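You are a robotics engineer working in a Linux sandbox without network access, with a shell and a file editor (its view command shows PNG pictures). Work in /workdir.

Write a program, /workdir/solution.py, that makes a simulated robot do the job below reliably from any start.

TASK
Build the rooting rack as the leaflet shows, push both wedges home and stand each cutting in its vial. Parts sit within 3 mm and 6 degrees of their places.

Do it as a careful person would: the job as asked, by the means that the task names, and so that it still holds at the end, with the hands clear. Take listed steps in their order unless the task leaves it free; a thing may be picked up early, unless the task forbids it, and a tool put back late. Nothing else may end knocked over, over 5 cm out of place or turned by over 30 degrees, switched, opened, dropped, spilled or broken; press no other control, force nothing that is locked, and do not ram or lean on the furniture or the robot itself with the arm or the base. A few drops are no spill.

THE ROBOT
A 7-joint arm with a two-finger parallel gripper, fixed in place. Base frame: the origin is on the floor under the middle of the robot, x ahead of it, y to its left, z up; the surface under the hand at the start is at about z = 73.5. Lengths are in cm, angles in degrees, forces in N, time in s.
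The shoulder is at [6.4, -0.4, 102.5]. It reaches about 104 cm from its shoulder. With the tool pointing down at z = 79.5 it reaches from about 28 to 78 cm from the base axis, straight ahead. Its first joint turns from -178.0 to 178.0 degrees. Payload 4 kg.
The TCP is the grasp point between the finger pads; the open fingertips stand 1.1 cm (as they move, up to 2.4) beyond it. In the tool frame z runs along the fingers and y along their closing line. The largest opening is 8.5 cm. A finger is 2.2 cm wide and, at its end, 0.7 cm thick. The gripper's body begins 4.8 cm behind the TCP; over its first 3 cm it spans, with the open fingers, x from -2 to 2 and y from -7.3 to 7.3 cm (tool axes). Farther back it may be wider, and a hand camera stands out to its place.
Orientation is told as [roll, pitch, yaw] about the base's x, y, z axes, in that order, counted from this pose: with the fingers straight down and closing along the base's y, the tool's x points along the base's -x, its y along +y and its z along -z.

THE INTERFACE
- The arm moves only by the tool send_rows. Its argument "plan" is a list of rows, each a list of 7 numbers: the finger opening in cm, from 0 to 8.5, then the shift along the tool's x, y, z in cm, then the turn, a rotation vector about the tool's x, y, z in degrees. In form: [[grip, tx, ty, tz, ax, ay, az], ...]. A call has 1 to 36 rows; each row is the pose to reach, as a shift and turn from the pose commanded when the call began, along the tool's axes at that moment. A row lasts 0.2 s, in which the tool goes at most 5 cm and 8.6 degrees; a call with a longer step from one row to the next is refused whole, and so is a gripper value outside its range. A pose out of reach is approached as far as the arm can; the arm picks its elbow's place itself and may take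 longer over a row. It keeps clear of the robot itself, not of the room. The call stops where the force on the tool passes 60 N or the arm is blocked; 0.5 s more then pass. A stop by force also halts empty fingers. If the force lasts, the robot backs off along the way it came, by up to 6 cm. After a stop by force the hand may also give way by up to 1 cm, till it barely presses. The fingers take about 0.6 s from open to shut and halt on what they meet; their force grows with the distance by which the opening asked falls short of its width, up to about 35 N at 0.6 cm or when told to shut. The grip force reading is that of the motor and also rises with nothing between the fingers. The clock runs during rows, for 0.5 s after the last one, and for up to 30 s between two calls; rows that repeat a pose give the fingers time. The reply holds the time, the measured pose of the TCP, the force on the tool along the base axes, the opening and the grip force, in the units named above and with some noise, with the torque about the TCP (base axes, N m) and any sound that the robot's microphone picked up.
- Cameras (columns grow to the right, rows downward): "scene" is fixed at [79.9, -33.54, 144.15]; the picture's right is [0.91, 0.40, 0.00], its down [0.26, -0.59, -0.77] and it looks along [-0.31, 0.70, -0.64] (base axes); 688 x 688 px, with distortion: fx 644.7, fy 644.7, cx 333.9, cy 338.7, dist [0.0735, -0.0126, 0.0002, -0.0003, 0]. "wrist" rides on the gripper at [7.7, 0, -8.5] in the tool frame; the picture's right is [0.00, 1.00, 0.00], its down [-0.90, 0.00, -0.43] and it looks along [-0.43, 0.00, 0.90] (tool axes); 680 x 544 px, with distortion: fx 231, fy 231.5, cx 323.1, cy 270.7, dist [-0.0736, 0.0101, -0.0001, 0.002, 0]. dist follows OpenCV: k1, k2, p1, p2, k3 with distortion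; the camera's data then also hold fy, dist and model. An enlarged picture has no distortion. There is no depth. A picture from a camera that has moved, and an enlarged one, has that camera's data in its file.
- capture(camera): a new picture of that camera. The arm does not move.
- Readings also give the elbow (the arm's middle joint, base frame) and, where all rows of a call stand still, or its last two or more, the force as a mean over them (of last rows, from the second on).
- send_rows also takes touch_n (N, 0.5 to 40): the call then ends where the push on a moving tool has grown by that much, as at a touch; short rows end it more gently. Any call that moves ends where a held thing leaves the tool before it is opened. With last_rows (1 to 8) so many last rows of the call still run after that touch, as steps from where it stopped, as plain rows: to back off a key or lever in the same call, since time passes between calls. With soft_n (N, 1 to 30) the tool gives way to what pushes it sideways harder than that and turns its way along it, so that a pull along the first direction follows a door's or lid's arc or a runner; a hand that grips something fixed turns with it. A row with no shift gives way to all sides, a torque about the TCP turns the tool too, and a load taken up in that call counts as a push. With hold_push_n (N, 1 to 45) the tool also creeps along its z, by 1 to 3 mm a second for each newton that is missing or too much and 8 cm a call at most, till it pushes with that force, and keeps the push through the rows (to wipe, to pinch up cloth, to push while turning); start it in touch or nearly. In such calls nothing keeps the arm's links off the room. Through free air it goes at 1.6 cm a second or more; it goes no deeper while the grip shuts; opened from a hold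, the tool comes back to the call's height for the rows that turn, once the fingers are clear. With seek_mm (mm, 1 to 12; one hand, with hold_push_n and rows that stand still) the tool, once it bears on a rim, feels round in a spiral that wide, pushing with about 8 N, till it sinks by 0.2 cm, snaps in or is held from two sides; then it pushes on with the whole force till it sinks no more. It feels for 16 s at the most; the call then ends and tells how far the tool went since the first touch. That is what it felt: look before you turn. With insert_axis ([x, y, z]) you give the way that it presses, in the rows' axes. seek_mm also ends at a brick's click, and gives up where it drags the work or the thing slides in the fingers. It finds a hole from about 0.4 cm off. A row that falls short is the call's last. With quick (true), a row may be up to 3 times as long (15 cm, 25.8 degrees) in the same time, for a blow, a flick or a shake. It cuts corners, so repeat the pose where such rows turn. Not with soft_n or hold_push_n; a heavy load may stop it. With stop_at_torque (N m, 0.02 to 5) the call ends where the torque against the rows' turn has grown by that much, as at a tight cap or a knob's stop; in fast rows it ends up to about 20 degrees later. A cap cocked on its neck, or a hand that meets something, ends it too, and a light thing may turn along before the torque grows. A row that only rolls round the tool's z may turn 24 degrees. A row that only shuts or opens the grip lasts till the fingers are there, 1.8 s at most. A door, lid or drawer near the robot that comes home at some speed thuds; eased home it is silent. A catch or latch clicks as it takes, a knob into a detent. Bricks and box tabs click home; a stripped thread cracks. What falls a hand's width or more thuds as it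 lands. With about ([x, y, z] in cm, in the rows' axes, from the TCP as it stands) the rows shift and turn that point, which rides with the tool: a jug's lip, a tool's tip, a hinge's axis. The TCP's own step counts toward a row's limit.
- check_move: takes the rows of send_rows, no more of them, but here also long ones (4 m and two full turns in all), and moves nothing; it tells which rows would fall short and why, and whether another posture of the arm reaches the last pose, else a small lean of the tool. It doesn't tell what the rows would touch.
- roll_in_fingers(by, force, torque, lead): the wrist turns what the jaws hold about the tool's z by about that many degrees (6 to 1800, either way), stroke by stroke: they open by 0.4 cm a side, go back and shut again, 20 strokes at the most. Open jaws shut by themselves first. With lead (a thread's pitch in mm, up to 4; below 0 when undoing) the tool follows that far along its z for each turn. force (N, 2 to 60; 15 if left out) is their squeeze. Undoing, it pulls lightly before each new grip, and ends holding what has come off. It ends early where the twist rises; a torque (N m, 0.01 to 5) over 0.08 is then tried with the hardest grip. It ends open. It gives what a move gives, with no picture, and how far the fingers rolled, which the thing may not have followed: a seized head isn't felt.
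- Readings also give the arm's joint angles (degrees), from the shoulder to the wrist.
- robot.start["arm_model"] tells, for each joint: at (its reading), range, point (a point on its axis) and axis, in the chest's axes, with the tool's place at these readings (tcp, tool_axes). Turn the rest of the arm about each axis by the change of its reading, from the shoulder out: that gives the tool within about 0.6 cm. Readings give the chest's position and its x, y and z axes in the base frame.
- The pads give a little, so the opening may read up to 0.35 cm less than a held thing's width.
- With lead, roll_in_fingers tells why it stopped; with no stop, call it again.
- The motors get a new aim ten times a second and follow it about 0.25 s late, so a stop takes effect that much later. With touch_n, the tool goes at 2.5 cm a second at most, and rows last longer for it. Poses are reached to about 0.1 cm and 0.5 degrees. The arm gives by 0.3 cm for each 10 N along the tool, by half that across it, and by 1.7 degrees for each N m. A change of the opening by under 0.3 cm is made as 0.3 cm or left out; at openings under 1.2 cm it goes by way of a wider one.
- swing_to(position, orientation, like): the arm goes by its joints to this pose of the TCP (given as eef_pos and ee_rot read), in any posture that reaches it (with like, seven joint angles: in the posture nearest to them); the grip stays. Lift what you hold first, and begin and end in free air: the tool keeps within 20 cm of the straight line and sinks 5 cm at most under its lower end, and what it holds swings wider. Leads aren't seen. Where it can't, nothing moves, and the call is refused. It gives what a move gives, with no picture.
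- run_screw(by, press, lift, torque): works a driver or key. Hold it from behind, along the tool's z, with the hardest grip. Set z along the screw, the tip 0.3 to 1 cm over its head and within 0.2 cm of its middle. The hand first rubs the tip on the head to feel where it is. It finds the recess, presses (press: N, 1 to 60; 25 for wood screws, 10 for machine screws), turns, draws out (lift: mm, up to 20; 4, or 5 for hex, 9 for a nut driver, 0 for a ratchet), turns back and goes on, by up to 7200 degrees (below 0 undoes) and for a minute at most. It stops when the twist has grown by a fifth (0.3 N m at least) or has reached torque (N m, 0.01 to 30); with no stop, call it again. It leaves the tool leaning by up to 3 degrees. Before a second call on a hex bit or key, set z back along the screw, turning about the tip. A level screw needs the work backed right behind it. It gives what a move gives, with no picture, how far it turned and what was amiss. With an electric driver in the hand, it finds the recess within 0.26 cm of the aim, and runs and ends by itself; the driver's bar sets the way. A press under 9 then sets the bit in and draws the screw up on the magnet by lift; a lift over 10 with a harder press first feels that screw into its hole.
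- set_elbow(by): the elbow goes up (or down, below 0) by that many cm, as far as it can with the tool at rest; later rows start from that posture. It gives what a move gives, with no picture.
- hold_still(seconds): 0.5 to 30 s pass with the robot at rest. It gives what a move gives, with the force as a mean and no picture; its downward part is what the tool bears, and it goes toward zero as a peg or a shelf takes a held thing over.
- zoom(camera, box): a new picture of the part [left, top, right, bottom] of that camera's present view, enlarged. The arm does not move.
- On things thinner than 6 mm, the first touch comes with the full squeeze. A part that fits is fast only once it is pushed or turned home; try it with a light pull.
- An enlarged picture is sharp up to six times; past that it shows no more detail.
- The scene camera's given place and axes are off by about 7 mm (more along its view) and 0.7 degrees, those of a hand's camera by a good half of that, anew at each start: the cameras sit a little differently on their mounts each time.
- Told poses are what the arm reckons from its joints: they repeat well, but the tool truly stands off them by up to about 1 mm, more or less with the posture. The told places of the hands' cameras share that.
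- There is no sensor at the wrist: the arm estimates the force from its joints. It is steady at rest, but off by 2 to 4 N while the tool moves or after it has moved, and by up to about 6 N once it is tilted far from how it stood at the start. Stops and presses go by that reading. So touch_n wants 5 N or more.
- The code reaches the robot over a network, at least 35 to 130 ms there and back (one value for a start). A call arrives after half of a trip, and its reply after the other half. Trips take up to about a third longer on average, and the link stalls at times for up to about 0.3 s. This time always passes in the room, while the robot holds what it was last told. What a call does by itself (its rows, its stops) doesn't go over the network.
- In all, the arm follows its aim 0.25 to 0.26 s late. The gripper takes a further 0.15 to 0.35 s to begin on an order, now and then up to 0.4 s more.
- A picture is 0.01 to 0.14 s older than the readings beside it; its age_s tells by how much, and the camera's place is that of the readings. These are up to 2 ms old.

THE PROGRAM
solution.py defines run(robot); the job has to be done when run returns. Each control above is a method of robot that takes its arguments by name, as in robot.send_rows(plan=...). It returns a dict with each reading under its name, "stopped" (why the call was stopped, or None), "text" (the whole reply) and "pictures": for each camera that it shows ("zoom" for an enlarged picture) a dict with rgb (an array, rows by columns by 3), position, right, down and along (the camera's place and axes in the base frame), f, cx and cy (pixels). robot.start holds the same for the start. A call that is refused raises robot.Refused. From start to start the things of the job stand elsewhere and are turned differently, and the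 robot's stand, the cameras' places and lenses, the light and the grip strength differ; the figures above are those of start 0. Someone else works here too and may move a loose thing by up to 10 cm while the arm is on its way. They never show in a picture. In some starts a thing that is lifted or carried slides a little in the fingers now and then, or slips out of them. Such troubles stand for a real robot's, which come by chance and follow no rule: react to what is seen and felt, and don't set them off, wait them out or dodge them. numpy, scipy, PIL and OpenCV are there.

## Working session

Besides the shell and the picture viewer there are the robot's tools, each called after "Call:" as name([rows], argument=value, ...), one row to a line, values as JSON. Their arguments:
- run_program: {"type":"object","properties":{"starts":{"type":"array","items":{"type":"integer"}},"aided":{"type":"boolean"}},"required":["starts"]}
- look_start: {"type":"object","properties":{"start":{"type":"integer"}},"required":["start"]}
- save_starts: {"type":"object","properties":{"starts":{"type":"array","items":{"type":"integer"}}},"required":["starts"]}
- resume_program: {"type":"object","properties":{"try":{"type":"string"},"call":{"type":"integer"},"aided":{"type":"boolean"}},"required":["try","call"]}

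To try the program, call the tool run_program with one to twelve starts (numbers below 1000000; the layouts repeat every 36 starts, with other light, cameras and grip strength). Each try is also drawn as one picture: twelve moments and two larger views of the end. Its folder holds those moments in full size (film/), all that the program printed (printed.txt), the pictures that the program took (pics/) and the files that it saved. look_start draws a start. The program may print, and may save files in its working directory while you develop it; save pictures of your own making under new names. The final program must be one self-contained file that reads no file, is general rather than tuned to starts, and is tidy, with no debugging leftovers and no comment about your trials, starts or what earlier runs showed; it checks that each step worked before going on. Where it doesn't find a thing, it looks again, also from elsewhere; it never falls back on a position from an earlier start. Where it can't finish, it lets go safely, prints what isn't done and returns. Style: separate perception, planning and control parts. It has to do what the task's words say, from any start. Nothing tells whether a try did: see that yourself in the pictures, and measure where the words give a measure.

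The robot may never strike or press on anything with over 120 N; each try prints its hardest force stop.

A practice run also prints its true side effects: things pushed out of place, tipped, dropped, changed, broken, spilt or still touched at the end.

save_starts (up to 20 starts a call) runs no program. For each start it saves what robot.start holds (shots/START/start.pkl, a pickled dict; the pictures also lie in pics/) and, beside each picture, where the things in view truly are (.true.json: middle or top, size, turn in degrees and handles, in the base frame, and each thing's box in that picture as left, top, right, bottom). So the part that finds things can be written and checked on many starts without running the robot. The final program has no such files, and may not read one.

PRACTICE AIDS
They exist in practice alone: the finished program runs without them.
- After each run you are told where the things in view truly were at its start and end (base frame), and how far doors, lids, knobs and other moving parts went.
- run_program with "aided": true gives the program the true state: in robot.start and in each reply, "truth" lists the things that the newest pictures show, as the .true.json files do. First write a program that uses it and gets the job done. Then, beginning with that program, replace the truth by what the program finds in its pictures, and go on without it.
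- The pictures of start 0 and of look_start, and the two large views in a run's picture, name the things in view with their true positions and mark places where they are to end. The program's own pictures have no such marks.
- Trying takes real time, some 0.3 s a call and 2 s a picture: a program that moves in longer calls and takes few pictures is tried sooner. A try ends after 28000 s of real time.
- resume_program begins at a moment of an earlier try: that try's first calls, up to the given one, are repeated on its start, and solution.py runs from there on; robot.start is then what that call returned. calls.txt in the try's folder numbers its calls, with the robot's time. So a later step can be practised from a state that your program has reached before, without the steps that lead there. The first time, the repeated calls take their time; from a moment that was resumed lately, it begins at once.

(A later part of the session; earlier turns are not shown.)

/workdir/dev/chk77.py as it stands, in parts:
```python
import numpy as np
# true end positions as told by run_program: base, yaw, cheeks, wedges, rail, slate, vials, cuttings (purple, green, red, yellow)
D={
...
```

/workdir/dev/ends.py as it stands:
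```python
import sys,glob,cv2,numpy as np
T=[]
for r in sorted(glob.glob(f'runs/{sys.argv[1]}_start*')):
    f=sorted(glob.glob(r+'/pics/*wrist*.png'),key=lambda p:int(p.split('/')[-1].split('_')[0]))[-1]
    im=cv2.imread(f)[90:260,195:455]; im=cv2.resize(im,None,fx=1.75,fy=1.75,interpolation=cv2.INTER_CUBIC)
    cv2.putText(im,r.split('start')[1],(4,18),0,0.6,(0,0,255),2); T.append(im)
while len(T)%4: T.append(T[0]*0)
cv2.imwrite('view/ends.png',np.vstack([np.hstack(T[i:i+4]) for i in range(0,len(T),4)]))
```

View /workdir/view/ends.png

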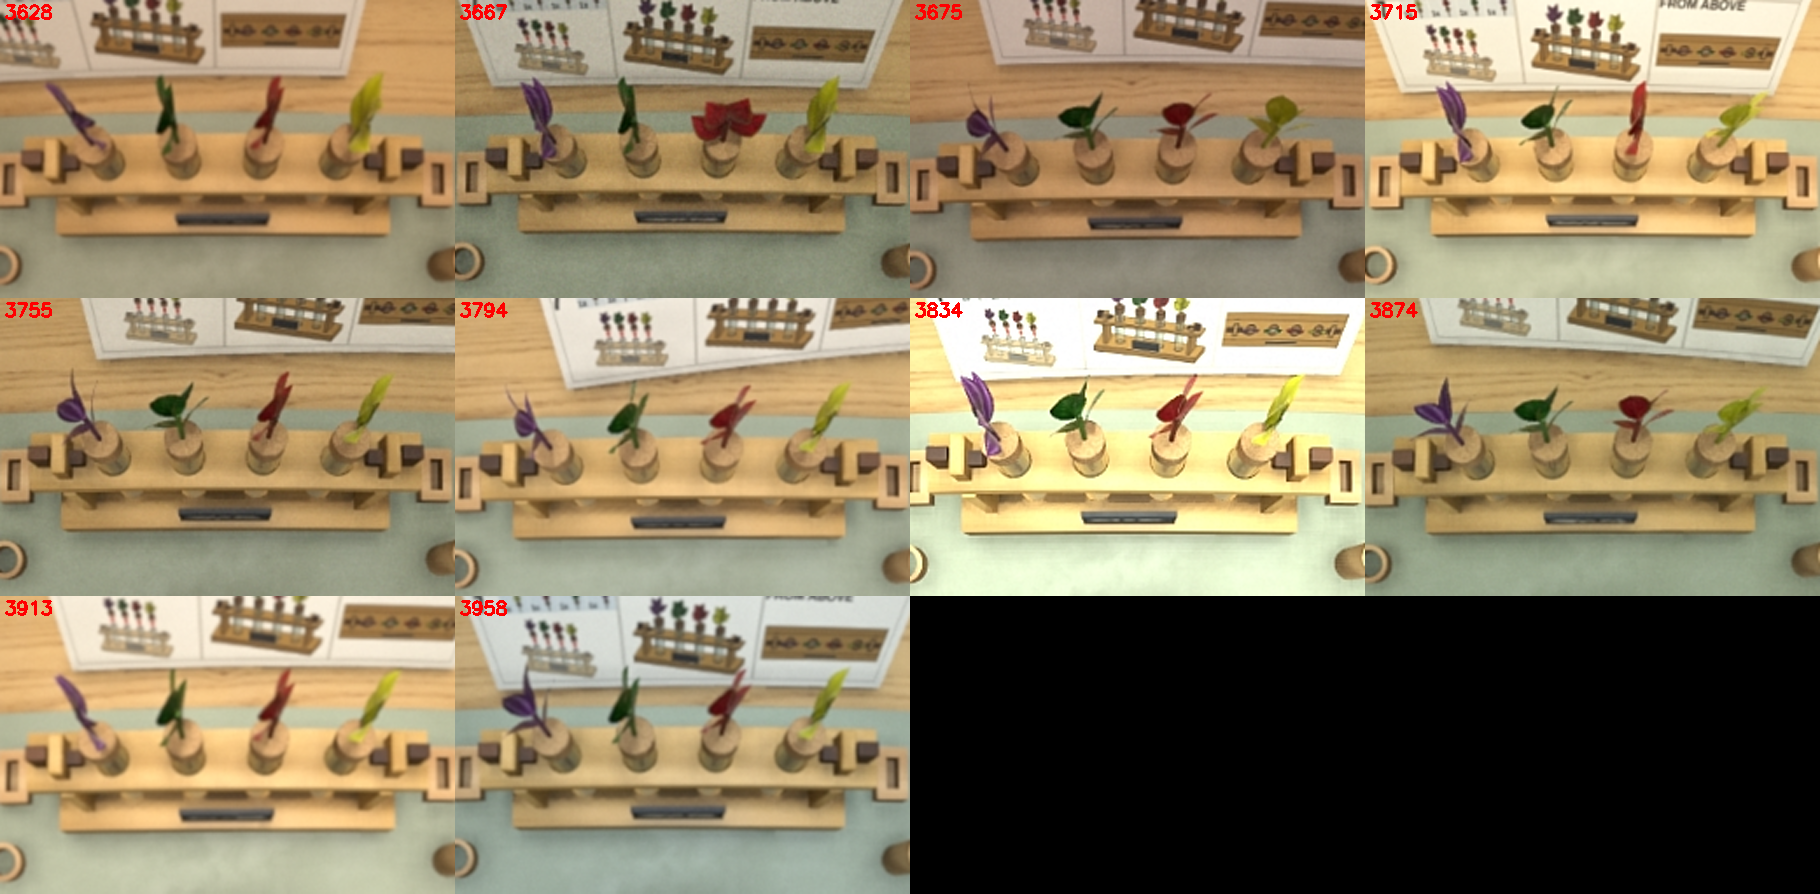

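Call:
run_program(starts=[3960,3998,4037,4077,4116,4156,4196,4235,4275,4316])

```text
start 3960: the program ran to its end; ended at 952 s after 725 calls; force stops 0; side effects: none; picture: runs/078_start3960/film.png
truly, at the start (base frame, cm): side cheek middle [37.9, 60.6, 79.6], turned -45.0 degrees; locking wedge middle [26.0, 53.2, 75.4], turned -36.0 degrees; side cheek middle [69.8, 28.7, 79.6], turned -45.0 degrees; locking wedge middle [34.3, 49.9, 75.4], turned -43.0 degrees; top rail middle [40.4, 31.2, 76.1], turned -45.0 degrees; rooting vial middle [28.7, 66.8, 79.9], turned -136.0 degrees; tradescantia cutting middle [75.2, 24.7, 75.8], turned -2.0 degrees; rooting vial middle [36.1, 83.1, 74.9], turned 136.0 degrees; pothos cutting middle [45.0, 38.3, 75.8], turned 13.0 degrees; rooting vial middle [21.6, 69.7, 79.9], turned -154.0 degrees; coleus cutting middle [64.0, 1.5, 75.8], turned 114.0 degrees; rooting vial middle [18.3, 51.0, 79.9], turned -27.0 degrees; philodendron cutting middle [73.7, 8.9, 75.8], turned -62.0 degrees; slate sign middle [30.9, 69.0, 76.8], turned -45.0 degrees; work board middle [47.7, 38.5, 76.6], turned -45.0 degrees; rooting rack base middle [52.8, 43.6, 75.4], turned -45.0 degrees
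truly, at the end (base frame, cm): side cheek middle [43.1, 53.3, 80.2], turned -45.0 degrees; locking wedge middle [62.7, 33.8, 84.4], turned 135.0 degrees; side cheek middle [62.6, 33.9, 80.2], turned -45.0 degrees; locking wedge middle [42.9, 53.5, 84.4], turned -45.0 degrees; top rail middle [52.8, 43.6, 82.9], turned -45.0 degrees; rooting vial middle [55.1, 41.4, 80.7], turned 179.0 degrees; tradescantia cutting middle [46.0, 50.3, 87.8], turned 84.0 degrees; rooting vial middle [59.6, 36.9, 80.7], turned 0.0 degrees; pothos cutting middle [50.5, 45.9, 87.7], turned 151.0 degrees; rooting vial middle [50.6, 45.9, 80.7], turned 161.0 degrees; coleus cutting middle [55.1, 41.4, 87.7], turned -146.0 degrees; rooting vial middle [46.0, 50.3, 80.7], turned -71.0 degrees; philodendron cutting middle [59.7, 36.8, 87.8], turned 166.0 degrees; slate sign middle [50.4, 41.1, 77.2], turned -45.0 degrees; work board middle [47.7, 38.5, 76.6], turned -45.0 degrees; rooting rack base middle [52.8, 43.6, 75.4], turned -45.0 degrees
vial 4: the vial lies otherwise than it seemed
Not done: nothing

start 3998: the program ran to its end; ended at 964 s after 692 calls; force stops 0; side effects: none; picture: runs/078_start3998/film.png
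truly, at the start (base frame, cm): side cheek middle [34.4, 57.0, 79.6], turned -45.0 degrees; locking wedge middle [18.3, 59.3, 75.4], turned -137.0 degrees; side cheek middle [66.2, 25.2, 79.6], turned -45.0 degrees; locking wedge middle [63.2, 37.2, 75.4], turned 144.0 degrees; top rail middle [36.9, 27.7, 76.1], turned -45.0 degrees; rooting vial middle [28.2, 46.5, 79.9], turned 73.0 degrees; tradescantia cutting middle [74.9, 28.0, 75.0], turned -61.0 degrees; rooting vial middle [24.9, 60.8, 79.9], turned -147.0 degrees; pothos cutting middle [71.8, 3.6, 75.8], turned 10.0 degrees; rooting vial middle [23.1, 51.2, 79.9], turned 95.0 degrees; coleus cutting middle [66.0, 0.9, 75.8], turned -9.0 degrees; rooting vial middle [12.2, 56.9, 79.9], turned 148.0 degrees; philodendron cutting middle [58.0, -0.1, 75.6], turned -55.0 degrees; slate sign middle [27.3, 65.5, 76.8], turned -45.0 degrees; work board middle [44.1, 34.9, 76.6], turned -45.0 degrees; rooting rack base middle [49.2, 40.1, 75.4], turned -45.0 degrees
truly, at the end (base frame, cm): side cheek middle [39.5, 49.9, 80.2], turned -45.0 degrees; locking wedge middle [39.3, 50.0, 84.4], turned -45.0 degrees; side cheek middle [59.0, 30.3, 80.2], turned -45.0 degrees; locking wedge middle [59.1, 30.2, 84.4], turned 135.0 degrees; top rail middle [49.2, 40.1, 82.9], turned -45.0 degrees; rooting vial middle [42.5, 46.9, 80.7], turned 43.0 degrees; tradescantia cutting middle [42.5, 46.9, 87.8], turned -170.0 degrees; rooting vial middle [51.5, 37.8, 80.7], turned 153.0 degrees; pothos cutting middle [47.0, 42.4, 87.7], turned 170.0 degrees; rooting vial middle [47.0, 42.4, 80.7], turned 50.0 degrees; coleus cutting middle [51.5, 37.8, 87.7], turned 170.0 degrees; rooting vial middle [56.0, 33.3, 80.7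], turned 148.0 degrees; philodendron cutting middle [56.0, 33.4, 87.8], turned -172.0 degrees; slate sign middle [46.8, 37.6, 77.2], turned -45.0 degrees; work board middle [44.1, 34.9, 76.6], turned -45.0 degrees; rooting rack base middle [49.3, 40.1, 75.4], turned -45.0 degrees
left cheek: something close by is not where it was
vial 1: something close by is not where it was
Not done: nothing

start 4037: the program ran to its end; ended at 957 s after 698 calls; force stops 0; side effects: none; picture: runs/078_start4037/film.png
truly, at the start (base frame, cm): side cheek middle [34.4, 64.1, 79.6], turned -45.0 degrees; locking wedge middle [40.6, 42.4, 75.4], turned -122.0 degrees; side cheek middle [66.2, 32.3, 79.6], turned -45.0 degrees; locking wedge middle [65.0, 7.0, 75.4], turned -45.0 degrees; top rail middle [36.9, 34.8, 76.1], turned -45.0 degrees; rooting vial middle [30.0, 51.2, 79.9], turned 56.0 degrees; tradescantia cutting middle [73.1, 29.9, 75.8], turned -74.0 degrees; rooting vial middle [24.6, 55.2, 79.9], turned 135.0 degrees; pothos cutting middle [43.9, 37.8, 75.8], turned 81.0 degrees; rooting vial middle [18.7, 45.4, 79.9], turned 170.0 degrees; coleus cutting middle [50.0, 15.6, 75.8], turned 69.0 degrees; rooting vial middle [19.3, 77.1, 79.9], turned 31.0 degrees; philodendron cutting middle [76.0, 17.8, 75.8], turned 134.0 degrees; slate sign middle [27.3, 72.6, 76.8], turned -45.0 degrees; work board middle [44.1, 42.0, 76.6], turned -45.0 degrees; rooting rack base middle [49.3, 47.1, 75.4], turned -45.0 degrees
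truly, at the end (base frame, cm): side cheek middle [39.5, 56.9, 80.2], turned -45.0 degrees; locking wedge middle [39.4, 57.0, 84.4], turned -45.0 degrees; side cheek middle [59.0, 37.3, 80.2], turned -45.0 degrees; locking wedge middle [59.2, 37.2, 84.4], turned 135.0 degrees; top rail middle [49.3, 47.1, 82.9], turned -45.0 degrees; rooting vial middle [42.4, 53.9, 80.7], turned 27.0 degrees; tradescantia cutting middle [42.5, 53.9, 87.8], turned 113.0 degrees; rooting vial middle [47.1, 49.4, 80.7], turned 105.0 degrees; pothos cutting middle [47.1, 49.3, 87.7], turned 166.0 degrees; rooting vial middle [51.6, 44.8, 80.7], turned 109.0 degrees; coleus cutting middle [51.6, 44.9, 87.7], turned 160.0 degrees; rooting vial middle [56.0, 40.3, 80.7], turned -44.0 degrees; philodendron cutting middle [56.1, 40.3, 87.8], turned -163.0 degrees; slate sign middle [46.8, 44.6, 77.2], turned -45.0 degrees; work board middle [44.1, 42.0, 76.6], turned -45.0 degrees; rooting rack base middle [49.3, 47.1, 75.4], turned -45.0 degrees
Not done: nothing

start 4077: the program ran to its end; ended at 1073 s after 760 calls; force stops 0; side effects: none; picture: runs/078_start4077/film.png
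truly, at the start (base frame, cm): side cheek middle [59.6, 21.0, 79.6], turned -90.0 degrees; locking wedge middle [47.2, 5.2, 75.4], turned 37.0 degrees; side cheek middle [59.7, -24.0, 79.6], turned -90.0 degrees; locking wedge middle [39.9, -36.4, 75.4], turned -162.0 degrees; top rail middle [40.7, -1.5, 76.1], turned -90.0 degrees; rooting vial middle [42.3, 37.9, 79.9], turned 75.0 degrees; tradescantia cutting middle [54.9, -38.2, 75.8], turned 158.0 degrees; rooting vial middle [74.4, 26.2, 74.9], turned -88.0 degrees; pothos cutting middle [48.2, -3.7, 75.8], turned 3.0 degrees; rooting vial middle [47.8, 24.4, 79.9], turned 89.0 degrees; coleus cutting middle [51.7, -29.2, 75.8], turned 123.0 degrees; rooting vial middle [66.5, 10.3, 79.9], turned 4.0 degrees; philodendron cutting middle [45.5, -41.4, 75.8], turned -95.0 degrees; slate sign middle [60.6, 32.0, 76.8], turned -90.0 degrees; work board middle [50.9, -1.5, 76.6], turned -90.0 degrees; rooting rack base middle [58.2, -1.5, 75.4], turned -90.0 degrees
truly, at the end (base frame, cm): side cheek middle [58.2, 12.3, 80.2], turned -90.0 degrees; locking wedge middle [58.2, 12.6, 84.4], turned -90.0 degrees; side cheek middle [58.1, -15.3, 80.2], turned -90.0 degrees; locking wedge middle [58.2, -15.5, 84.4], turned 90.0 degrees; top rail middle [58.2, -1.5, 82.9], turned -90.0 degrees; rooting vial middle [58.2, -4.7, 80.7], turned 76.0 degrees; tradescantia cutting middle [58.3, 8.2, 87.8], turned -171.0 degrees; rooting vial middle [58.1, -11.0, 80.7], turned 150.0 degrees; pothos cutting middle [58.3, 1.7, 87.7], turned 136.0 degrees; rooting vial middle [58.2, 1.7, 80.7], turned 89.0 degrees; coleus cutting middle [58.2, -4.7, 87.7], turned 169.0 degrees; rooting vial middle [58.2, 8.1, 80.7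], turned 19.0 degrees; philodendron cutting middle [58.2, -11.1, 87.8], turned 137.0 degrees; slate sign middle [54.7, -1.5, 77.2], turned -90.0 degrees; work board middle [50.9, -1.5, 76.6], turned -90.0 degrees; rooting rack base middle [58.2, -1.5, 75.4], turned -90.0 degrees
vial 3: the vial lies otherwise than it seemed
Not done: nothing

start 4116: the program ran to its end; ended at 974 s after 710 calls; force stops 0; side effects: none; picture: runs/078_start4116/film.png
truly, at the start (base frame, cm): side cheek middle [34.4, 64.1, 79.6], turned -45.0 degrees; locking wedge middle [22.9, 57.4, 75.4], turned 108.0 degrees; side cheek middle [66.2, 32.3, 79.6], turned -45.0 degrees; locking wedge middle [60.4, 29.5, 75.4], turned 79.0 degrees; top rail middle [36.9, 34.8, 76.1], turned -45.0 degrees; rooting vial middle [25.6, 52.3, 79.9], turned 51.0 degrees; tradescantia cutting middle [64.0, 7.7, 75.8], turned -39.0 degrees; rooting vial middle [17.4, 68.4, 79.9], turned 109.0 degrees; pothos cutting middle [59.6, 16.7, 75.8], turned 143.0 degrees; rooting vial middle [39.3, 67.9, 79.9], turned -133.0 degrees; coleus cutting middle [67.9, 26.0, 75.8], turned 82.0 degrees; rooting vial middle [26.9, 66.8, 79.9], turned -70.0 degrees; philodendron cutting middle [74.0, 18.9, 75.8], turned -135.0 degrees; slate sign middle [27.3, 72.6, 76.8], turned -45.0 degrees; work board middle [44.1, 42.0, 76.6], turned -45.0 degrees; rooting rack base middle [49.3, 47.1, 75.4], turned -45.0 degrees
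truly, at the end (base frame, cm): side cheek middle [39.6, 56.9, 80.2], turned -45.0 degrees; locking wedge middle [39.4, 57.1, 84.4], turned -45.0 degrees; side cheek middle [59.0, 37.4, 80.2], turned -45.0 degrees; locking wedge middle [59.1, 37.2, 84.4], turned 135.0 degrees; top rail middle [49.3, 47.2, 82.9], turned -45.0 degrees; rooting vial middle [47.1, 49.5, 80.7], turned 21.0 degrees; tradescantia cutting middle [42.5, 54.0, 87.8], turned 129.0 degrees; rooting vial middle [51.5, 45.0, 80.7], turned 49.0 degrees; pothos cutting middle [47.1, 49.5, 87.7], turned -149.0 degrees; rooting vial middle [42.5, 54.0, 80.7], turned -133.0 degrees; coleus cutting middle [51.6, 45.0, 87.7], turned 159.0 degrees; rooting vial middle [56.0, 40.3, 80.7], turned -160.0 degrees; philodendron cutting middle [56.1, 40.3, 87.8], turned -164.0 degrees; slate sign middle [46.8, 44.7, 77.2], turned -45.0 degrees; work board middle [44.1, 42.0, 76.6], turned -45.0 degrees; rooting rack base middle [49.3, 47.2, 75.4], turned -45.0 degrees
Not done: nothing

start 4156: the program ran to its end; ended at 1013 s after 709 calls; force stops 0; side effects: none; picture: runs/078_start4156/film.png
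truly, at the start (base frame, cm): side cheek middle [34.4, 50.0, 79.6], turned -45.0 degrees; locking wedge middle [37.6, 31.9, 75.4], turned 138.0 degrees; side cheek middle [66.2, 18.1, 79.6], turned -45.0 degrees; locking wedge middle [70.7, 9.1, 75.4], turned 144.0 degrees; top rail middle [36.9, 20.6, 76.1], turned -45.0 degrees; rooting vial middle [11.7, 47.1, 79.9], turned 162.0 degrees; tradescantia cutting middle [56.6, 9.2, 75.8], turned 46.0 degrees; rooting vial middle [21.1, 62.9, 79.9], turned 53.0 degrees; pothos cutting middle [68.7, 1.8, 75.8], turned -71.0 degrees; rooting vial middle [21.1, 43.0, 79.9], turned 150.0 degrees; coleus cutting middle [43.4, 26.1, 75.8], turned 61.0 degrees; rooting vial middle [24.9, 53.6, 79.9], turned 83.0 degrees; philodendron cutting middle [50.3, 1.9, 75.7], turned -17.0 degrees; slate sign middle [27.3, 58.4, 76.8], turned -45.0 degrees; work board middle [44.1, 27.9, 76.6], turned -45.0 degrees; rooting rack base middle [49.3, 33.0, 75.4], turned -45.0 degrees
truly, at the end (base frame, cm): side cheek middle [39.5, 42.8, 80.2], turned -45.0 degrees; locking wedge middle [39.3, 42.9, 84.4], turned -45.0 degrees; side cheek middle [59.0, 23.3, 80.2], turned -45.0 degrees; locking wedge middle [59.1, 23.1, 84.4], turned 135.0 degrees; top rail middle [49.2, 33.0, 82.9], turned -45.0 degrees; rooting vial middle [51.5, 30.7, 80.7], turned 72.0 degrees; tradescantia cutting middle [42.4, 39.8, 87.8], turned 69.0 degrees; rooting vial middle [56.1, 26.2, 80.7], turned 53.0 degrees; pothos cutting middle [47.0, 35.3, 87.7], turned -179.0 degrees; rooting vial middle [42.4, 39.8, 80.7], turned 105.0 degrees; coleus cutting middle [51.5, 30.7, 87.7], turned -171.0 degrees; rooting vial middle [47.0, 35.3, 80.7], turned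 83.0 degrees; philodendron cutting middle [56.1, 26.3, 87.8], turned -160.0 degrees; slate sign middle [46.8, 30.5, 77.2], turned -45.0 degrees; work board middle [44.1, 27.9, 76.6], turned -45.0 degrees; rooting rack base middle [49.2, 33.0, 75.4], turned -45.0 degrees
slate: the slate has slid in the fingers
Not done: nothing

start 4196: the program ran to its end; ended at 1029 s after 743 calls; force stops 0; side effects: none; picture: runs/078_start4196/film.png
truly, at the start (base frame, cm): side cheek middle [41.5, 57.0, 79.6], turned -45.0 degrees; locking wedge middle [20.9, 45.2, 75.4], turned -45.0 degrees; side cheek middle [73.3, 25.2, 79.6], turned -45.0 degrees; locking wedge middle [74.0, 0.8, 75.4], turned -14.0 degrees; top rail middle [43.9, 27.7, 76.1], turned -45.0 degrees; rooting vial middle [17.2, 50.3, 79.9], turned -103.0 degrees; tradescantia cutting middle [76.4, 14.3, 75.8], turned 34.0 degrees; rooting vial middle [31.2, 49.4, 79.9], turned -39.0 degrees; pothos cutting middle [65.2, 3.0, 75.8], turned 38.0 degrees; rooting vial middle [20.3, 55.4, 79.9], turned -118.0 degrees; coleus cutting middle [57.7, 24.1, 75.8], turned -128.0 degrees; rooting vial middle [24.6, 67.5, 79.9], turned 143.0 degrees; philodendron cutting middle [80.4, 24.3, 75.8], turned -170.0 degrees; slate sign middle [34.4, 65.5, 76.8], turned -45.0 degrees
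truly, at the end (base frame, cm): side cheek middle [46.6, 49.8, 80.2], turned -45.0 degrees; locking wedge middle [46.4, 50.0, 84.4], turned -45.0 degrees; side cheek middle [66.1, 30.3, 80.2], turned -45.0 degrees; locking wedge middle [66.3, 30.2, 84.4], turned 135.0 degrees; top rail middle [56.3, 40.1, 82.9], turned -45.0 degrees; rooting vial middle [58.6, 37.8, 80.7], turned -178.0 degrees; tradescantia cutting middle [49.5, 46.8, 87.8], turned 69.0 degrees; rooting vial middle [49.6, 46.9, 80.7], turned -39.0 degrees; pothos cutting middle [54.1, 42.3, 87.7], turned 151.0 degrees; rooting vial middle [54.1, 42.3, 80.7], turned -165.0 degrees; coleus cutting middle [58.7, 37.8, 87.7], turned 153.0 degrees; rooting vial middle [63.2, 33.3, 80.7], turned 68.0 degrees; philodendron cutting middle [63.2, 33.3, 87.8], turned 136.0 degrees; slate sign middle [53.9, 37.6, 77.2], turned -45.0 degrees; work board middle [51.2, 34.9, 76.6], turned -45.0 degrees; rooting rack base middle [56.3, 40.1, 75.4], turned -45.0 degrees
left wedge: something close by is not where it was
vial 2: the vial has slid in the fingers
Not done: nothing

start 4235: the program ran to its end; ended at 1179 s after 822 calls; force stops 0; side effects: none; picture: runs/078_start4235/film.png
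truly, at the start (base frame, cm): side cheek middle [23.8, 60.6, 79.6], turned -45.0 degrees; locking wedge middle [19.5, 71.8, 75.4], turned 144.0 degrees; side cheek middle [55.6, 28.7, 79.6], turned -45.0 degrees; locking wedge middle [62.9, 30.4, 75.4], turned 108.0 degrees; top rail middle [26.3, 31.2, 76.1], turned -45.0 degrees; rooting vial middle [1.0, 57.4, 79.9], turned -160.0 degrees; tradescantia cutting middle [64.3, 21.4, 75.8], turned 105.0 degrees; rooting vial middle [13.7, 57.0, 79.9], turned -90.0 degrees; pothos cutting middle [60.2, 6.5, 75.8], turned 132.0 degrees; rooting vial middle [-0.2, 49.7, 79.9], turned -128.0 degrees; coleus cutting middle [42.0, 23.1, 75.8], turned 46.0 degrees; rooting vial middle [20.2, 49.2, 79.9], turned -88.0 degrees; philodendron cutting middle [48.6, 13.5, 75.8], turned 151.0 degrees; slate sign middle [16.7, 69.0, 76.8], turned -45.0 degrees; work board middle [33.5, 38.5, 76.6], turned -45.0 degrees; rooting rack base middle [38.6, 43.6, 75.4], turned -45.0 degrees
truly, at the end (base frame, cm): side cheek middle [28.9, 53.4, 80.2], turned -45.0 degrees; locking wedge middle [28.8, 53.5, 84.4], turned -45.0 degrees; side cheek middle [48.4, 33.9, 80.2], turned -45.0 degrees; locking wedge middle [48.5, 33.7, 84.4], turned 135.0 degrees; top rail middle [38.7, 43.6, 82.9], turned -45.0 degrees; rooting vial middle [45.5, 36.9, 80.7], turned 110.0 degrees; tradescantia cutting middle [31.8, 50.4, 87.8], turned 84.0 degrees; rooting vial middle [36.4, 45.9, 80.7], turned -90.0 degrees; pothos cutting middle [36.5, 46.0, 87.7], turned -149.0 degrees; rooting vial middle [41.0, 41.3, 80.7], turned -128.0 degrees; coleus cutting middle [40.9, 41.3, 87.7], turned 15.0 degrees; rooting vial middle [31.9, 50.4, 80.7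], turned -88.0 degrees; philodendron cutting middle [45.5, 36.9, 87.8], turned -149.0 degrees; slate sign middle [36.2, 41.1, 77.2], turned -45.0 degrees; work board middle [33.5, 38.5, 76.6], turned -45.0 degrees; rooting rack base middle [38.7, 43.6, 75.4], turned -45.0 degrees
slate: it slipped out of the fingers
top rail: it slipped out of the fingers
top rail: it slipped out of the fingers
top rail: it slipped out of the fingers
Not done: nothing

start 4275: the program ran to its end; ended at 1042 s after 802 calls; force stops 0; side effects: none; picture: runs/078_start4275/film.png
truly, at the start (base frame, cm): side cheek middle [13.2, 64.1, 79.6], turned -45.0 degrees; locking wedge middle [-13.2, 62.6, 75.4], turned 150.0 degrees; side cheek middle [45.0, 32.3, 79.6], turned -45.0 degrees; locking wedge middle [50.0, 15.6, 75.4], turned -145.0 degrees; top rail middle [15.7, 34.8, 76.1], turned -45.0 degrees; rooting vial middle [23.8, 39.6, 79.9], turned 125.0 degrees; tradescantia cutting middle [35.8, 25.9, 75.8], turned -172.0 degrees; rooting vial middle [-6.7, 49.1, 79.9], turned 58.0 degrees; pothos cutting middle [35.8, 11.2, 75.8], turned -145.0 degrees; rooting vial middle [11.6, 50.5, 79.9], turned -32.0 degrees; coleus cutting middle [53.1, 35.0, 75.7], turned 84.0 degrees; rooting vial middle [-2.8, 64.9, 79.9], turned -102.0 degrees; philodendron cutting middle [42.5, 14.0, 75.8], turned -173.0 degrees; slate sign middle [6.1, 72.6, 76.8], turned -45.0 degrees; work board middle [22.9, 42.0, 76.6], turned -45.0 degrees; rooting rack base middle [28.0, 47.1, 75.4], turned -45.0 degrees
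truly, at the end (base frame, cm): side cheek middle [18.3, 56.9, 80.2], turned -45.0 degrees; locking wedge middle [18.2, 57.1, 84.4], turned -45.0 degrees; side cheek middle [37.8, 37.4, 80.2], turned -45.0 degrees; locking wedge middle [38.0, 37.3, 84.4], turned 135.0 degrees; top rail middle [28.1, 47.2, 82.9], turned -45.0 degrees; rooting vial middle [30.3, 44.9, 80.7], turned 124.0 degrees; tradescantia cutting middle [21.3, 54.0, 87.8], turned -129.0 degrees; rooting vial middle [25.8, 49.5, 80.7], turned 58.0 degrees; pothos cutting middle [25.8, 49.4, 87.7], turned -117.0 degrees; rooting vial middle [21.3, 54.0, 80.7], turned -32.0 degrees; coleus cutting middle [30.3, 44.9, 87.7], turned -141.0 degrees; rooting vial middle [34.9, 40.4, 80.7], turned -103.0 degrees; philodendron cutting middle [34.9, 40.4, 87.8], turned -134.0 degrees; slate sign middle [25.6, 44.7, 77.2], turned -45.0 degrees; work board middle [22.9, 42.0, 76.6], turned -45.0 degrees; rooting rack base middle [28.1, 47.1, 75.4], turned -45.0 degrees
left wedge: it has worked loose
Not done: nothing

start 4316: the program ran to its end; ended at 1148 s after 798 calls; force stops 0; side effects: none; picture: runs/078_start4316/film.png
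truly, at the start (base frame, cm): side cheek middle [34.4, 42.9, 79.6], turned -45.0 degrees; locking wedge middle [28.1, 41.3, 75.4], turned -142.0 degrees; side cheek middle [66.2, 11.1, 79.6], turned -45.0 degrees; locking wedge middle [50.4, 36.3, 75.4], turned -15.0 degrees; top rail middle [36.9, 13.5, 76.1], turned -45.0 degrees; rooting vial middle [42.3, 18.4, 79.9], turned -44.0 degrees; tradescantia cutting middle [71.6, 8.6, 75.8], turned 109.0 degrees; rooting vial middle [23.4, 60.2, 79.9], turned 106.0 degrees; pothos cutting middle [51.8, -5.9, 75.8], turned -136.0 degrees; rooting vial middle [31.0, 55.1, 79.9], turned 25.0 degrees; coleus cutting middle [72.7, 0.4, 75.8], turned 37.0 degrees; rooting vial middle [29.4, 30.3, 79.9], turned 96.0 degrees; philodendron cutting middle [63.6, -9.0, 75.8], turned 163.0 degrees; slate sign middle [27.3, 51.4, 76.8], turned -45.0 degrees
truly, at the end (base frame, cm): side cheek middle [39.5, 35.7, 80.2], turned -45.0 degrees; locking wedge middle [39.4, 35.8, 84.4], turned -45.0 degrees; side cheek middle [59.0, 16.2, 80.2], turned -45.0 degrees; locking wedge middle [59.1, 16.0, 84.4], turned 135.0 degrees; top rail middle [49.2, 25.9, 82.9], turned -45.0 degrees; rooting vial middle [47.0, 28.2, 80.7], turned -44.0 degrees; tradescantia cutting middle [42.5, 32.7, 87.8], turned 54.0 degrees; rooting vial middle [56.0, 19.1, 80.7], turned 105.0 degrees; pothos cutting middle [47.0, 28.2, 87.7], turned -149.0 degrees; rooting vial middle [51.6, 23.7, 80.7], turned -50.0 degrees; coleus cutting middle [51.7, 23.7, 87.7], turned 174.0 degrees; rooting vial middle [42.5, 32.7, 80.7], turned 66.0 degrees; philodendron cutting middle [56.0, 19.1, 87.8], turned -163.0 degrees; slate sign middle [46.8, 23.4,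 77.2], turned -45.0 degrees; work board middle [44.1, 20.8, 76.6], turned -45.0 degrees; rooting rack base middle [49.3, 25.9, 75.4], turned -45.0 degrees
vial 3: the vial is not where it was
vial 4: the vial is not where it was
Not done: nothing
```

```bash
cd /workdir; python3 - <<'E'
src=open('dev/chk77.py').read()
new='''D={
3960:((52.8,43.6),-45,[(43.1,53.3),(62.6,33.9)],[(42.9,53.5),(62.7,33.8)],(52.8,43.6),(50.4,41.1),[(55.1,41.4),(59.6,36.9),(50.6,45.9),(46.0,50.3)],[(46.0,50.3),(50.5,45.9),(55.1,41.4),(59.7,36.8)]),
3998:((49.3,40.1),-45,[(39.5,49.9),(59.0,30.3)],[(39.3,50.0),(59.1,30.2)],(49.2,40.1),(46.8,37.6),[(42.5,46.9),(51.5,37.8),(47.0,42.4),(56.0,33.3)],[(42.5,46.9),(47.0,42.4),(51.5,37.8),(56.0,33.4)]),
4037:((49.3,47.1),-45,[(39.5,56.9),(59.0,37.3)],[(39.4,57.0),(59.2,37.2)],(49.3,47.1),(46.8,44.6),[(42.4,53.9),(47.1,49.4),(51.6,44.8),(56.0,40.3)],[(42.5,53.9),(47.1,49.3),(51.6,44.9),(56.1,40.3)]),
4077:((58.2,-1.5),-90,[(58.2,12.3),(58.1,-15.3)],[(58.2,12.6),(58.2,-15.5)],(58.2,-1.5),(54.7,-1.5),[(58.2,-4.7),(58.1,-11.0),(58.2,1.7),(58.2,8.1)],[(58.3,8.2),(58.3,1.7),(58.2,-4.7),(58.2,-11.1)]),
4116:((49.3,47.2),-45,[(39.6,56.9),(59.0,37.4)],[(39.4,57.1),(59.1,37.2)],(49.3,47.2),(46.8,44.7),[(47.1,49.5),(51.5,45.0),(42.5,54.0),(56.0,40.3)],[(42.5,54.0),(47.1,49.5),(51.6,45.0),(56.1,40.3)]),
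4156:((49.2,33.0),-45,[(39.5,42.8),(59.0,23.3)],[(39.3,42.9),(59.1,23.1)],(49.2,33.0),(46.8,30.5),[(51.5,30.7),(56.1,26.2),(42.4,39.8),(47.0,35.3)],[(42.4,39.8),(47.0,35.3),(51.5,30.7),(56.1,26.3)]),
4196:((56.3,40.1),-45,[(46.6,49.8),(66.1,30.3)],[(46.4,50.0),(66.3,30.2)],(56.3,40.1),(53.9,37.6),[(58.6,37.8),(49.6,46.9),(54.1,42.3),(63.2,33.3)],[(49.5,46.8),(54.1,42.3),(58.7,37.8),(63.2,33.3)]),
4235:((38.7,43.6),-45,[(28.9,53.4),(48.4,33.9)],[(28.8,53.5),(48.5,33.7)],(38.7,43.6),(36.2,41.1),[(45.5,36.9),(36.4,45.9),(41.0,41.3),(31.9,50.4)],[(31.8,50.4),(36.5,46.0),(40.9,41.3),(45.5,36.9)]),
4275:((28.1,47.1),-45,[(18.3,56.9),(37.8,37.4)],[(18.2,57.1),(38.0,37.3)],(28.1,47.2),(25.6,44.7),[(30.3,44.9),(25.8,49.5),(21.3,54.0),(34.9,40.4)],[(21.3,54.0),(25.8,49.4),(30.3,44.9),(34.9,40.4)]),
4316:((49.3,25.9),-45,[(39.5,35.7),(59.0,16.2)],[(39.4,35.8),(59.1,16.0)],(49.2,25.9),(46.8,23.4),[(47.0,28.2),(56.0,19.1),(51.6,23.7),(42.5,32.7)],[(42.5,32.7),(47.0,28.2),(51.7,23.7),(56.0,19.1)]),
}
'''
exec('import numpy as np\n'+new+src[src.index('S=['):])
E
python3 dev/ends.py 078; head -3 runs/078_start4235/calls.txt | cut -c1-250; grep -n -i "thud\|left the\|slip\|leaves\|stopped" runs/07[78]_start*/calls.txt | cut -c1-220 | grep -v -i "touch" | head -30
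```

```text
3960 mm off: cheeks 0.8 wedges 1.0 rail 0.0 slate 0.8 vials 0.9 cuttings(in order) 1.1
3998 mm off: cheeks 0.7 wedges 1.0 rail 1.0 slate 0.4 vials 0.9 cuttings(in order) 1.2
4037 mm off: cheeks 0.7 wedges 0.0 rail 0.0 slate 0.4 vials 1.1 cuttings(in order) 0.9
4077 mm off: cheeks 1.0 wedges 1.0 rail 0.0 slate 0.0 vials 1.4 cuttings(in order) 1.4
4116 mm off: cheeks 0.8 wedges 1.4 rail 0.0 slate 0.4 vials 1.4 cuttings(in order) 1.1
4156 mm off: cheeks 0.7 wedges 0.0 rail 0.0 slate 0.8 vials 1.1 cuttings(in order) 1.4
4196 mm off: cheeks 0.8 wedges 1.0 rail 0.0 slate 0.8 vials 1.1 cuttings(in order) 1.4
4235 mm off: cheeks 0.8 wedges 1.0 rail 0.0 slate 0.4 vials 0.9 cuttings(in order) 1.5
4275 mm off: cheeks 0.8 wedges 1.0 rail 1.0 slate 0.8 vials 1.4 cuttings(in order) 1.1
4316 mm off: cheeks 0.8 wedges 1.0 rail 1.0 slate 0.4 vials 0.9 cuttings(in order) 1.5
1 0.8 s capture
2 0.9 s zoom
3 1.0 s zoom
```

View /workdir/view/ends.png

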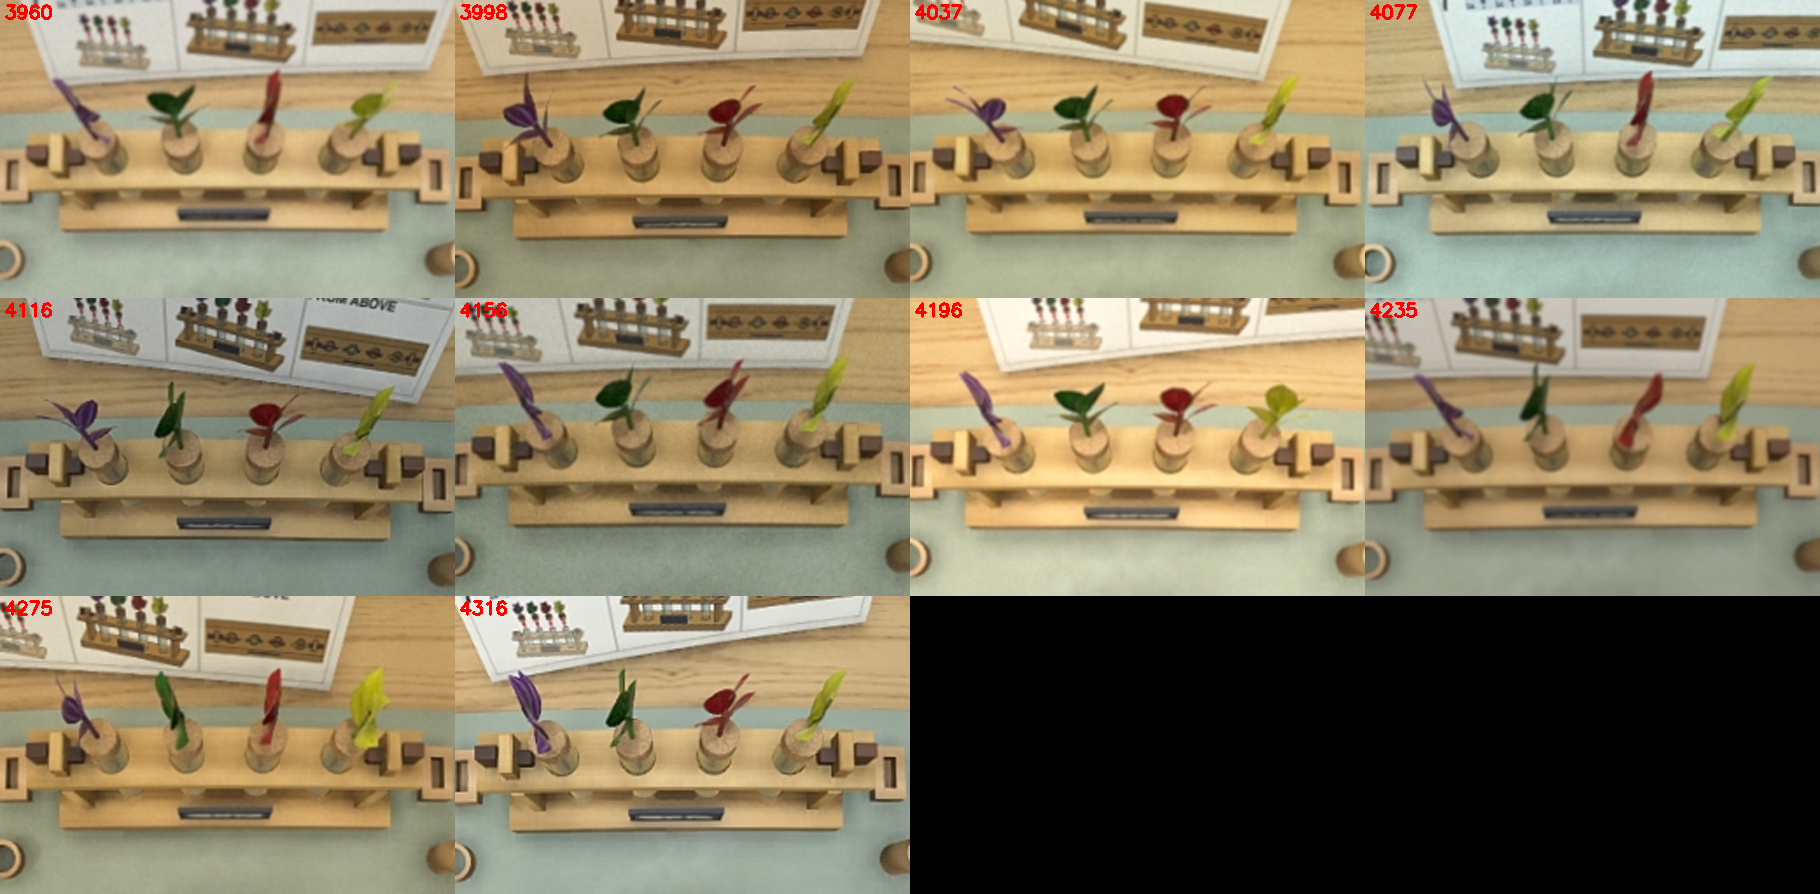

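View /workdir/runs/078_start4235/film.png

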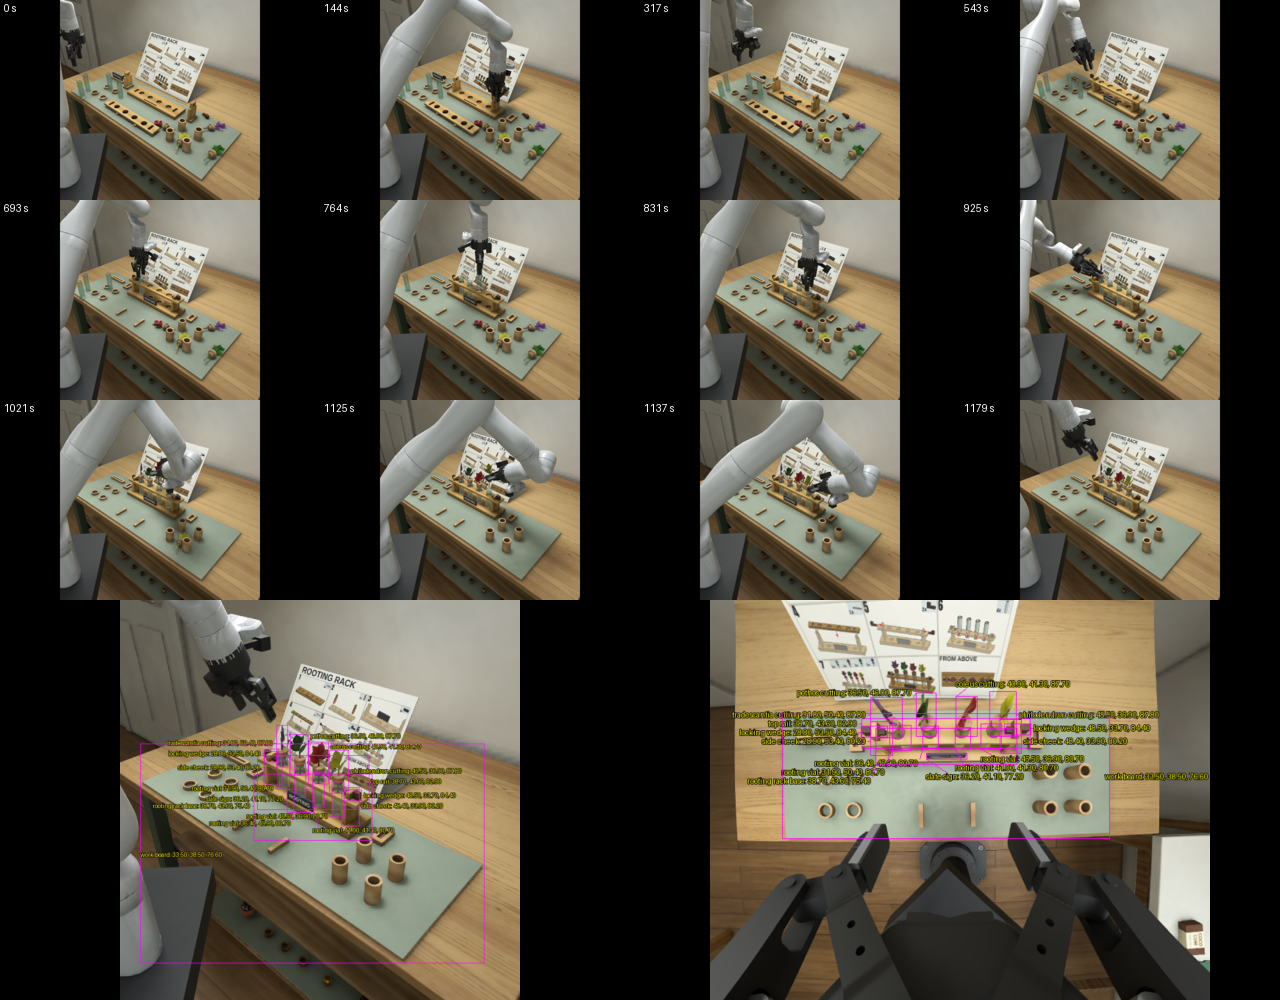

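```bash
cd /workdir; awk '$2>150 && $2<470' runs/078_start4235/calls.txt | awk '{printf "%s:%s:%s ", $1,$2,substr($4,1,4)}' | fold -w 200; echo; md5sum solution.py runs/077_start3628/solution.py runs/078_start4316/solution.py; cat dev/pic.py
```

```text
101:150.1:send 102:151.8:send 103:155.3:swin 104:155.3:capt 105:155.4:zoom 106:159.3:send 107:159.4:capt 108:159.4:zoom 109:161.1:send 110:162.5:send 111:163.8:send 112:165.2:send 113:166.6:send 114:1
67.9:send 115:168.7:send 116:170.4:send 117:172.5:swin 118:174.5:swin 119:174.6:capt 120:177.1:swin 121:177.2:capt 122:182.0:send 123:182.1:capt 124:185.1:swin 125:188.1:swin 126:188.2:capt 127:190.5:
swin 128:190.6:capt 129:193.6:swin 130:193.7:capt 131:198.7:swin 132:198.8:capt 133:200.6:swin 134:200.7:capt 135:203.7:swin 136:203.7:capt 137:212.3:send 138:216.0:send 139:216.0:capt 140:216.1:zoom 
141:220.0:send 142:220.0:capt 143:220.1:zoom 144:221.7:send 145:223.1:send 146:224.2:send 147:225.6:send 148:227.9:swin 149:229.9:swin 150:230.6:send 151:230.7:capt 152:230.8:zoom 153:230.8:capt 154:2
30.9:zoom 155:236.9:send 156:237.0:capt 157:237.0:zoom 158:237.1:capt 159:237.2:zoom 160:239.7:send 161:243.1:send 162:243.1:capt 163:243.2:zoom 164:243.3:capt 165:243.3:zoom 166:246.8:send 167:248.2:
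send 168:248.3:capt 169:248.3:zoom 170:248.4:capt 171:248.5:zoom 172:249.8:send 173:252.1:send 174:261.1:swin 175:261.1:capt 176:261.2:zoom 177:265.6:send 178:265.6:capt 179:265.7:zoom 180:267.4:send 
181:269.0:send 182:270.3:send 183:271.7:send 184:273.0:send 185:274.2:send 186:275.6:send 187:278.3:send 188:278.4:capt 189:282.1:swin 190:282.2:capt 191:286.2:send 192:286.3:capt 193:291.5:swin 194:2
91.6:capt 195:294.3:swin 196:294.3:capt 197:296.4:swin 198:298.5:swin 199:298.5:capt 200:303.7:swin 201:303.7:capt 202:305.6:swin 203:305.7:capt 204:307.7:swin 205:309.6:swin 206:309.7:capt 207:317.4:
send 208:327.8:swin 209:327.8:capt 210:327.9:zoom 211:332.2:send 212:332.3:capt 213:332.4:zoom 214:334.0:send 215:335.4:send 216:336.7:send 217:338.0:send 218:339.3:send 219:340.7:send 220:341.4:send 
221:343.0:send 222:345.0:send 223:345.1:capt 224:347.9:swin 225:348.0:capt 226:352.2:send 227:352.3:capt 228:355.3:swin 229:358.2:swin 230:358.3:capt 231:360.8:swin 232:360.9:capt 233:363.8:swin 234:3
63.9:capt 235:369.1:swin 236:369.1:capt 237:371.3:swin 238:371.3:capt 239:373.3:swin 240:375.1:swin 241:375.1:capt 242:382.6:send 243:392.8:swin 244:392.9:capt 245:392.9:zoom 246:397.2:send 247:397.3:
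capt 248:397.4:zoom 249:399.0:send 250:400.6:send 251:401.9:send 252:403.1:send 253:404.5:send 254:405.7:send 255:406.4:send 256:407.8:send 257:410.3:send 258:410.4:capt 259:413.9:swin 260:414.0:capt 
261:419.0:send 262:419.1:capt 263:422.2:swin 264:425.1:swin 265:425.2:capt 266:427.7:swin 267:427.8:capt 268:429.8:swin 269:431.9:swin 270:431.9:capt 271:437.0:swin 272:437.1:capt 273:439.1:swin 274:4
39.2:capt 275:441.2:swin 276:443.1:swin 277:443.1:capt 278:450.5:send 279:461.1:swin 280:461.1:capt 281:461.2:zoom 282:465.5:send 283:465.6:capt 284:465.6:zoom 285:467.3:send 286:468.6:send 
73a115d5b1feab28858deffd35c3e3ec  solution.py
73a115d5b1feab28858deffd35c3e3ec  runs/077_start3628/solution.py
73a115d5b1feab28858deffd35c3e3ec  runs/078_start4316/solution.py
# dev/pic.py RUN call call ... : montage of the pictures of those calls -> view/a.png
import sys,os,pickle,cv2,numpy as np
run=sys.argv[1]; S=int(os.environ.get('S',480)); C=int(os.environ.get('C',3))
pc=pickle.load(open(f'/workdir/runs/{run}/piccalls.pkl','rb'))
files=sorted((f for f in os.listdir(f'/workdir/runs/{run}/pics') if f.endswith('.png') and not f.startswith('000')),key=lambda f:int(f.split('_')[0]))
m=dict(zip(pc,files)); ims=[]
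for a in sys.argv[2:]:
    c,*box=a.split(':'); im=cv2.imread(f'/workdir/runs/{run}/pics/'+m[int(c)])
    if box: l,t,r,b=map(int,box[0].split(',')); im=im[t:b,l:r]
    k=S/max(im.shape[:2]); im=cv2.resize(im,None,fx=k,fy=k,interpolation=cv2.INTER_CUBIC if k>1 else cv2.INTER_AREA)
    o=np.zeros((S,S,3),np.uint8); o[:im.shape[0],:im.shape[1]]=im[:S,:S]; cv2.putText(o,c,(4,16),0,0.6,(0,255,255),2); ims.append(o)
while len(ims)%C: ims.append(ims[0]*0)
cv2.imwrite('/workdir/view/a.png',np.vstack([np.hstack(ims[i:i+C]) for i in range(0,len(ims),C)]))
```

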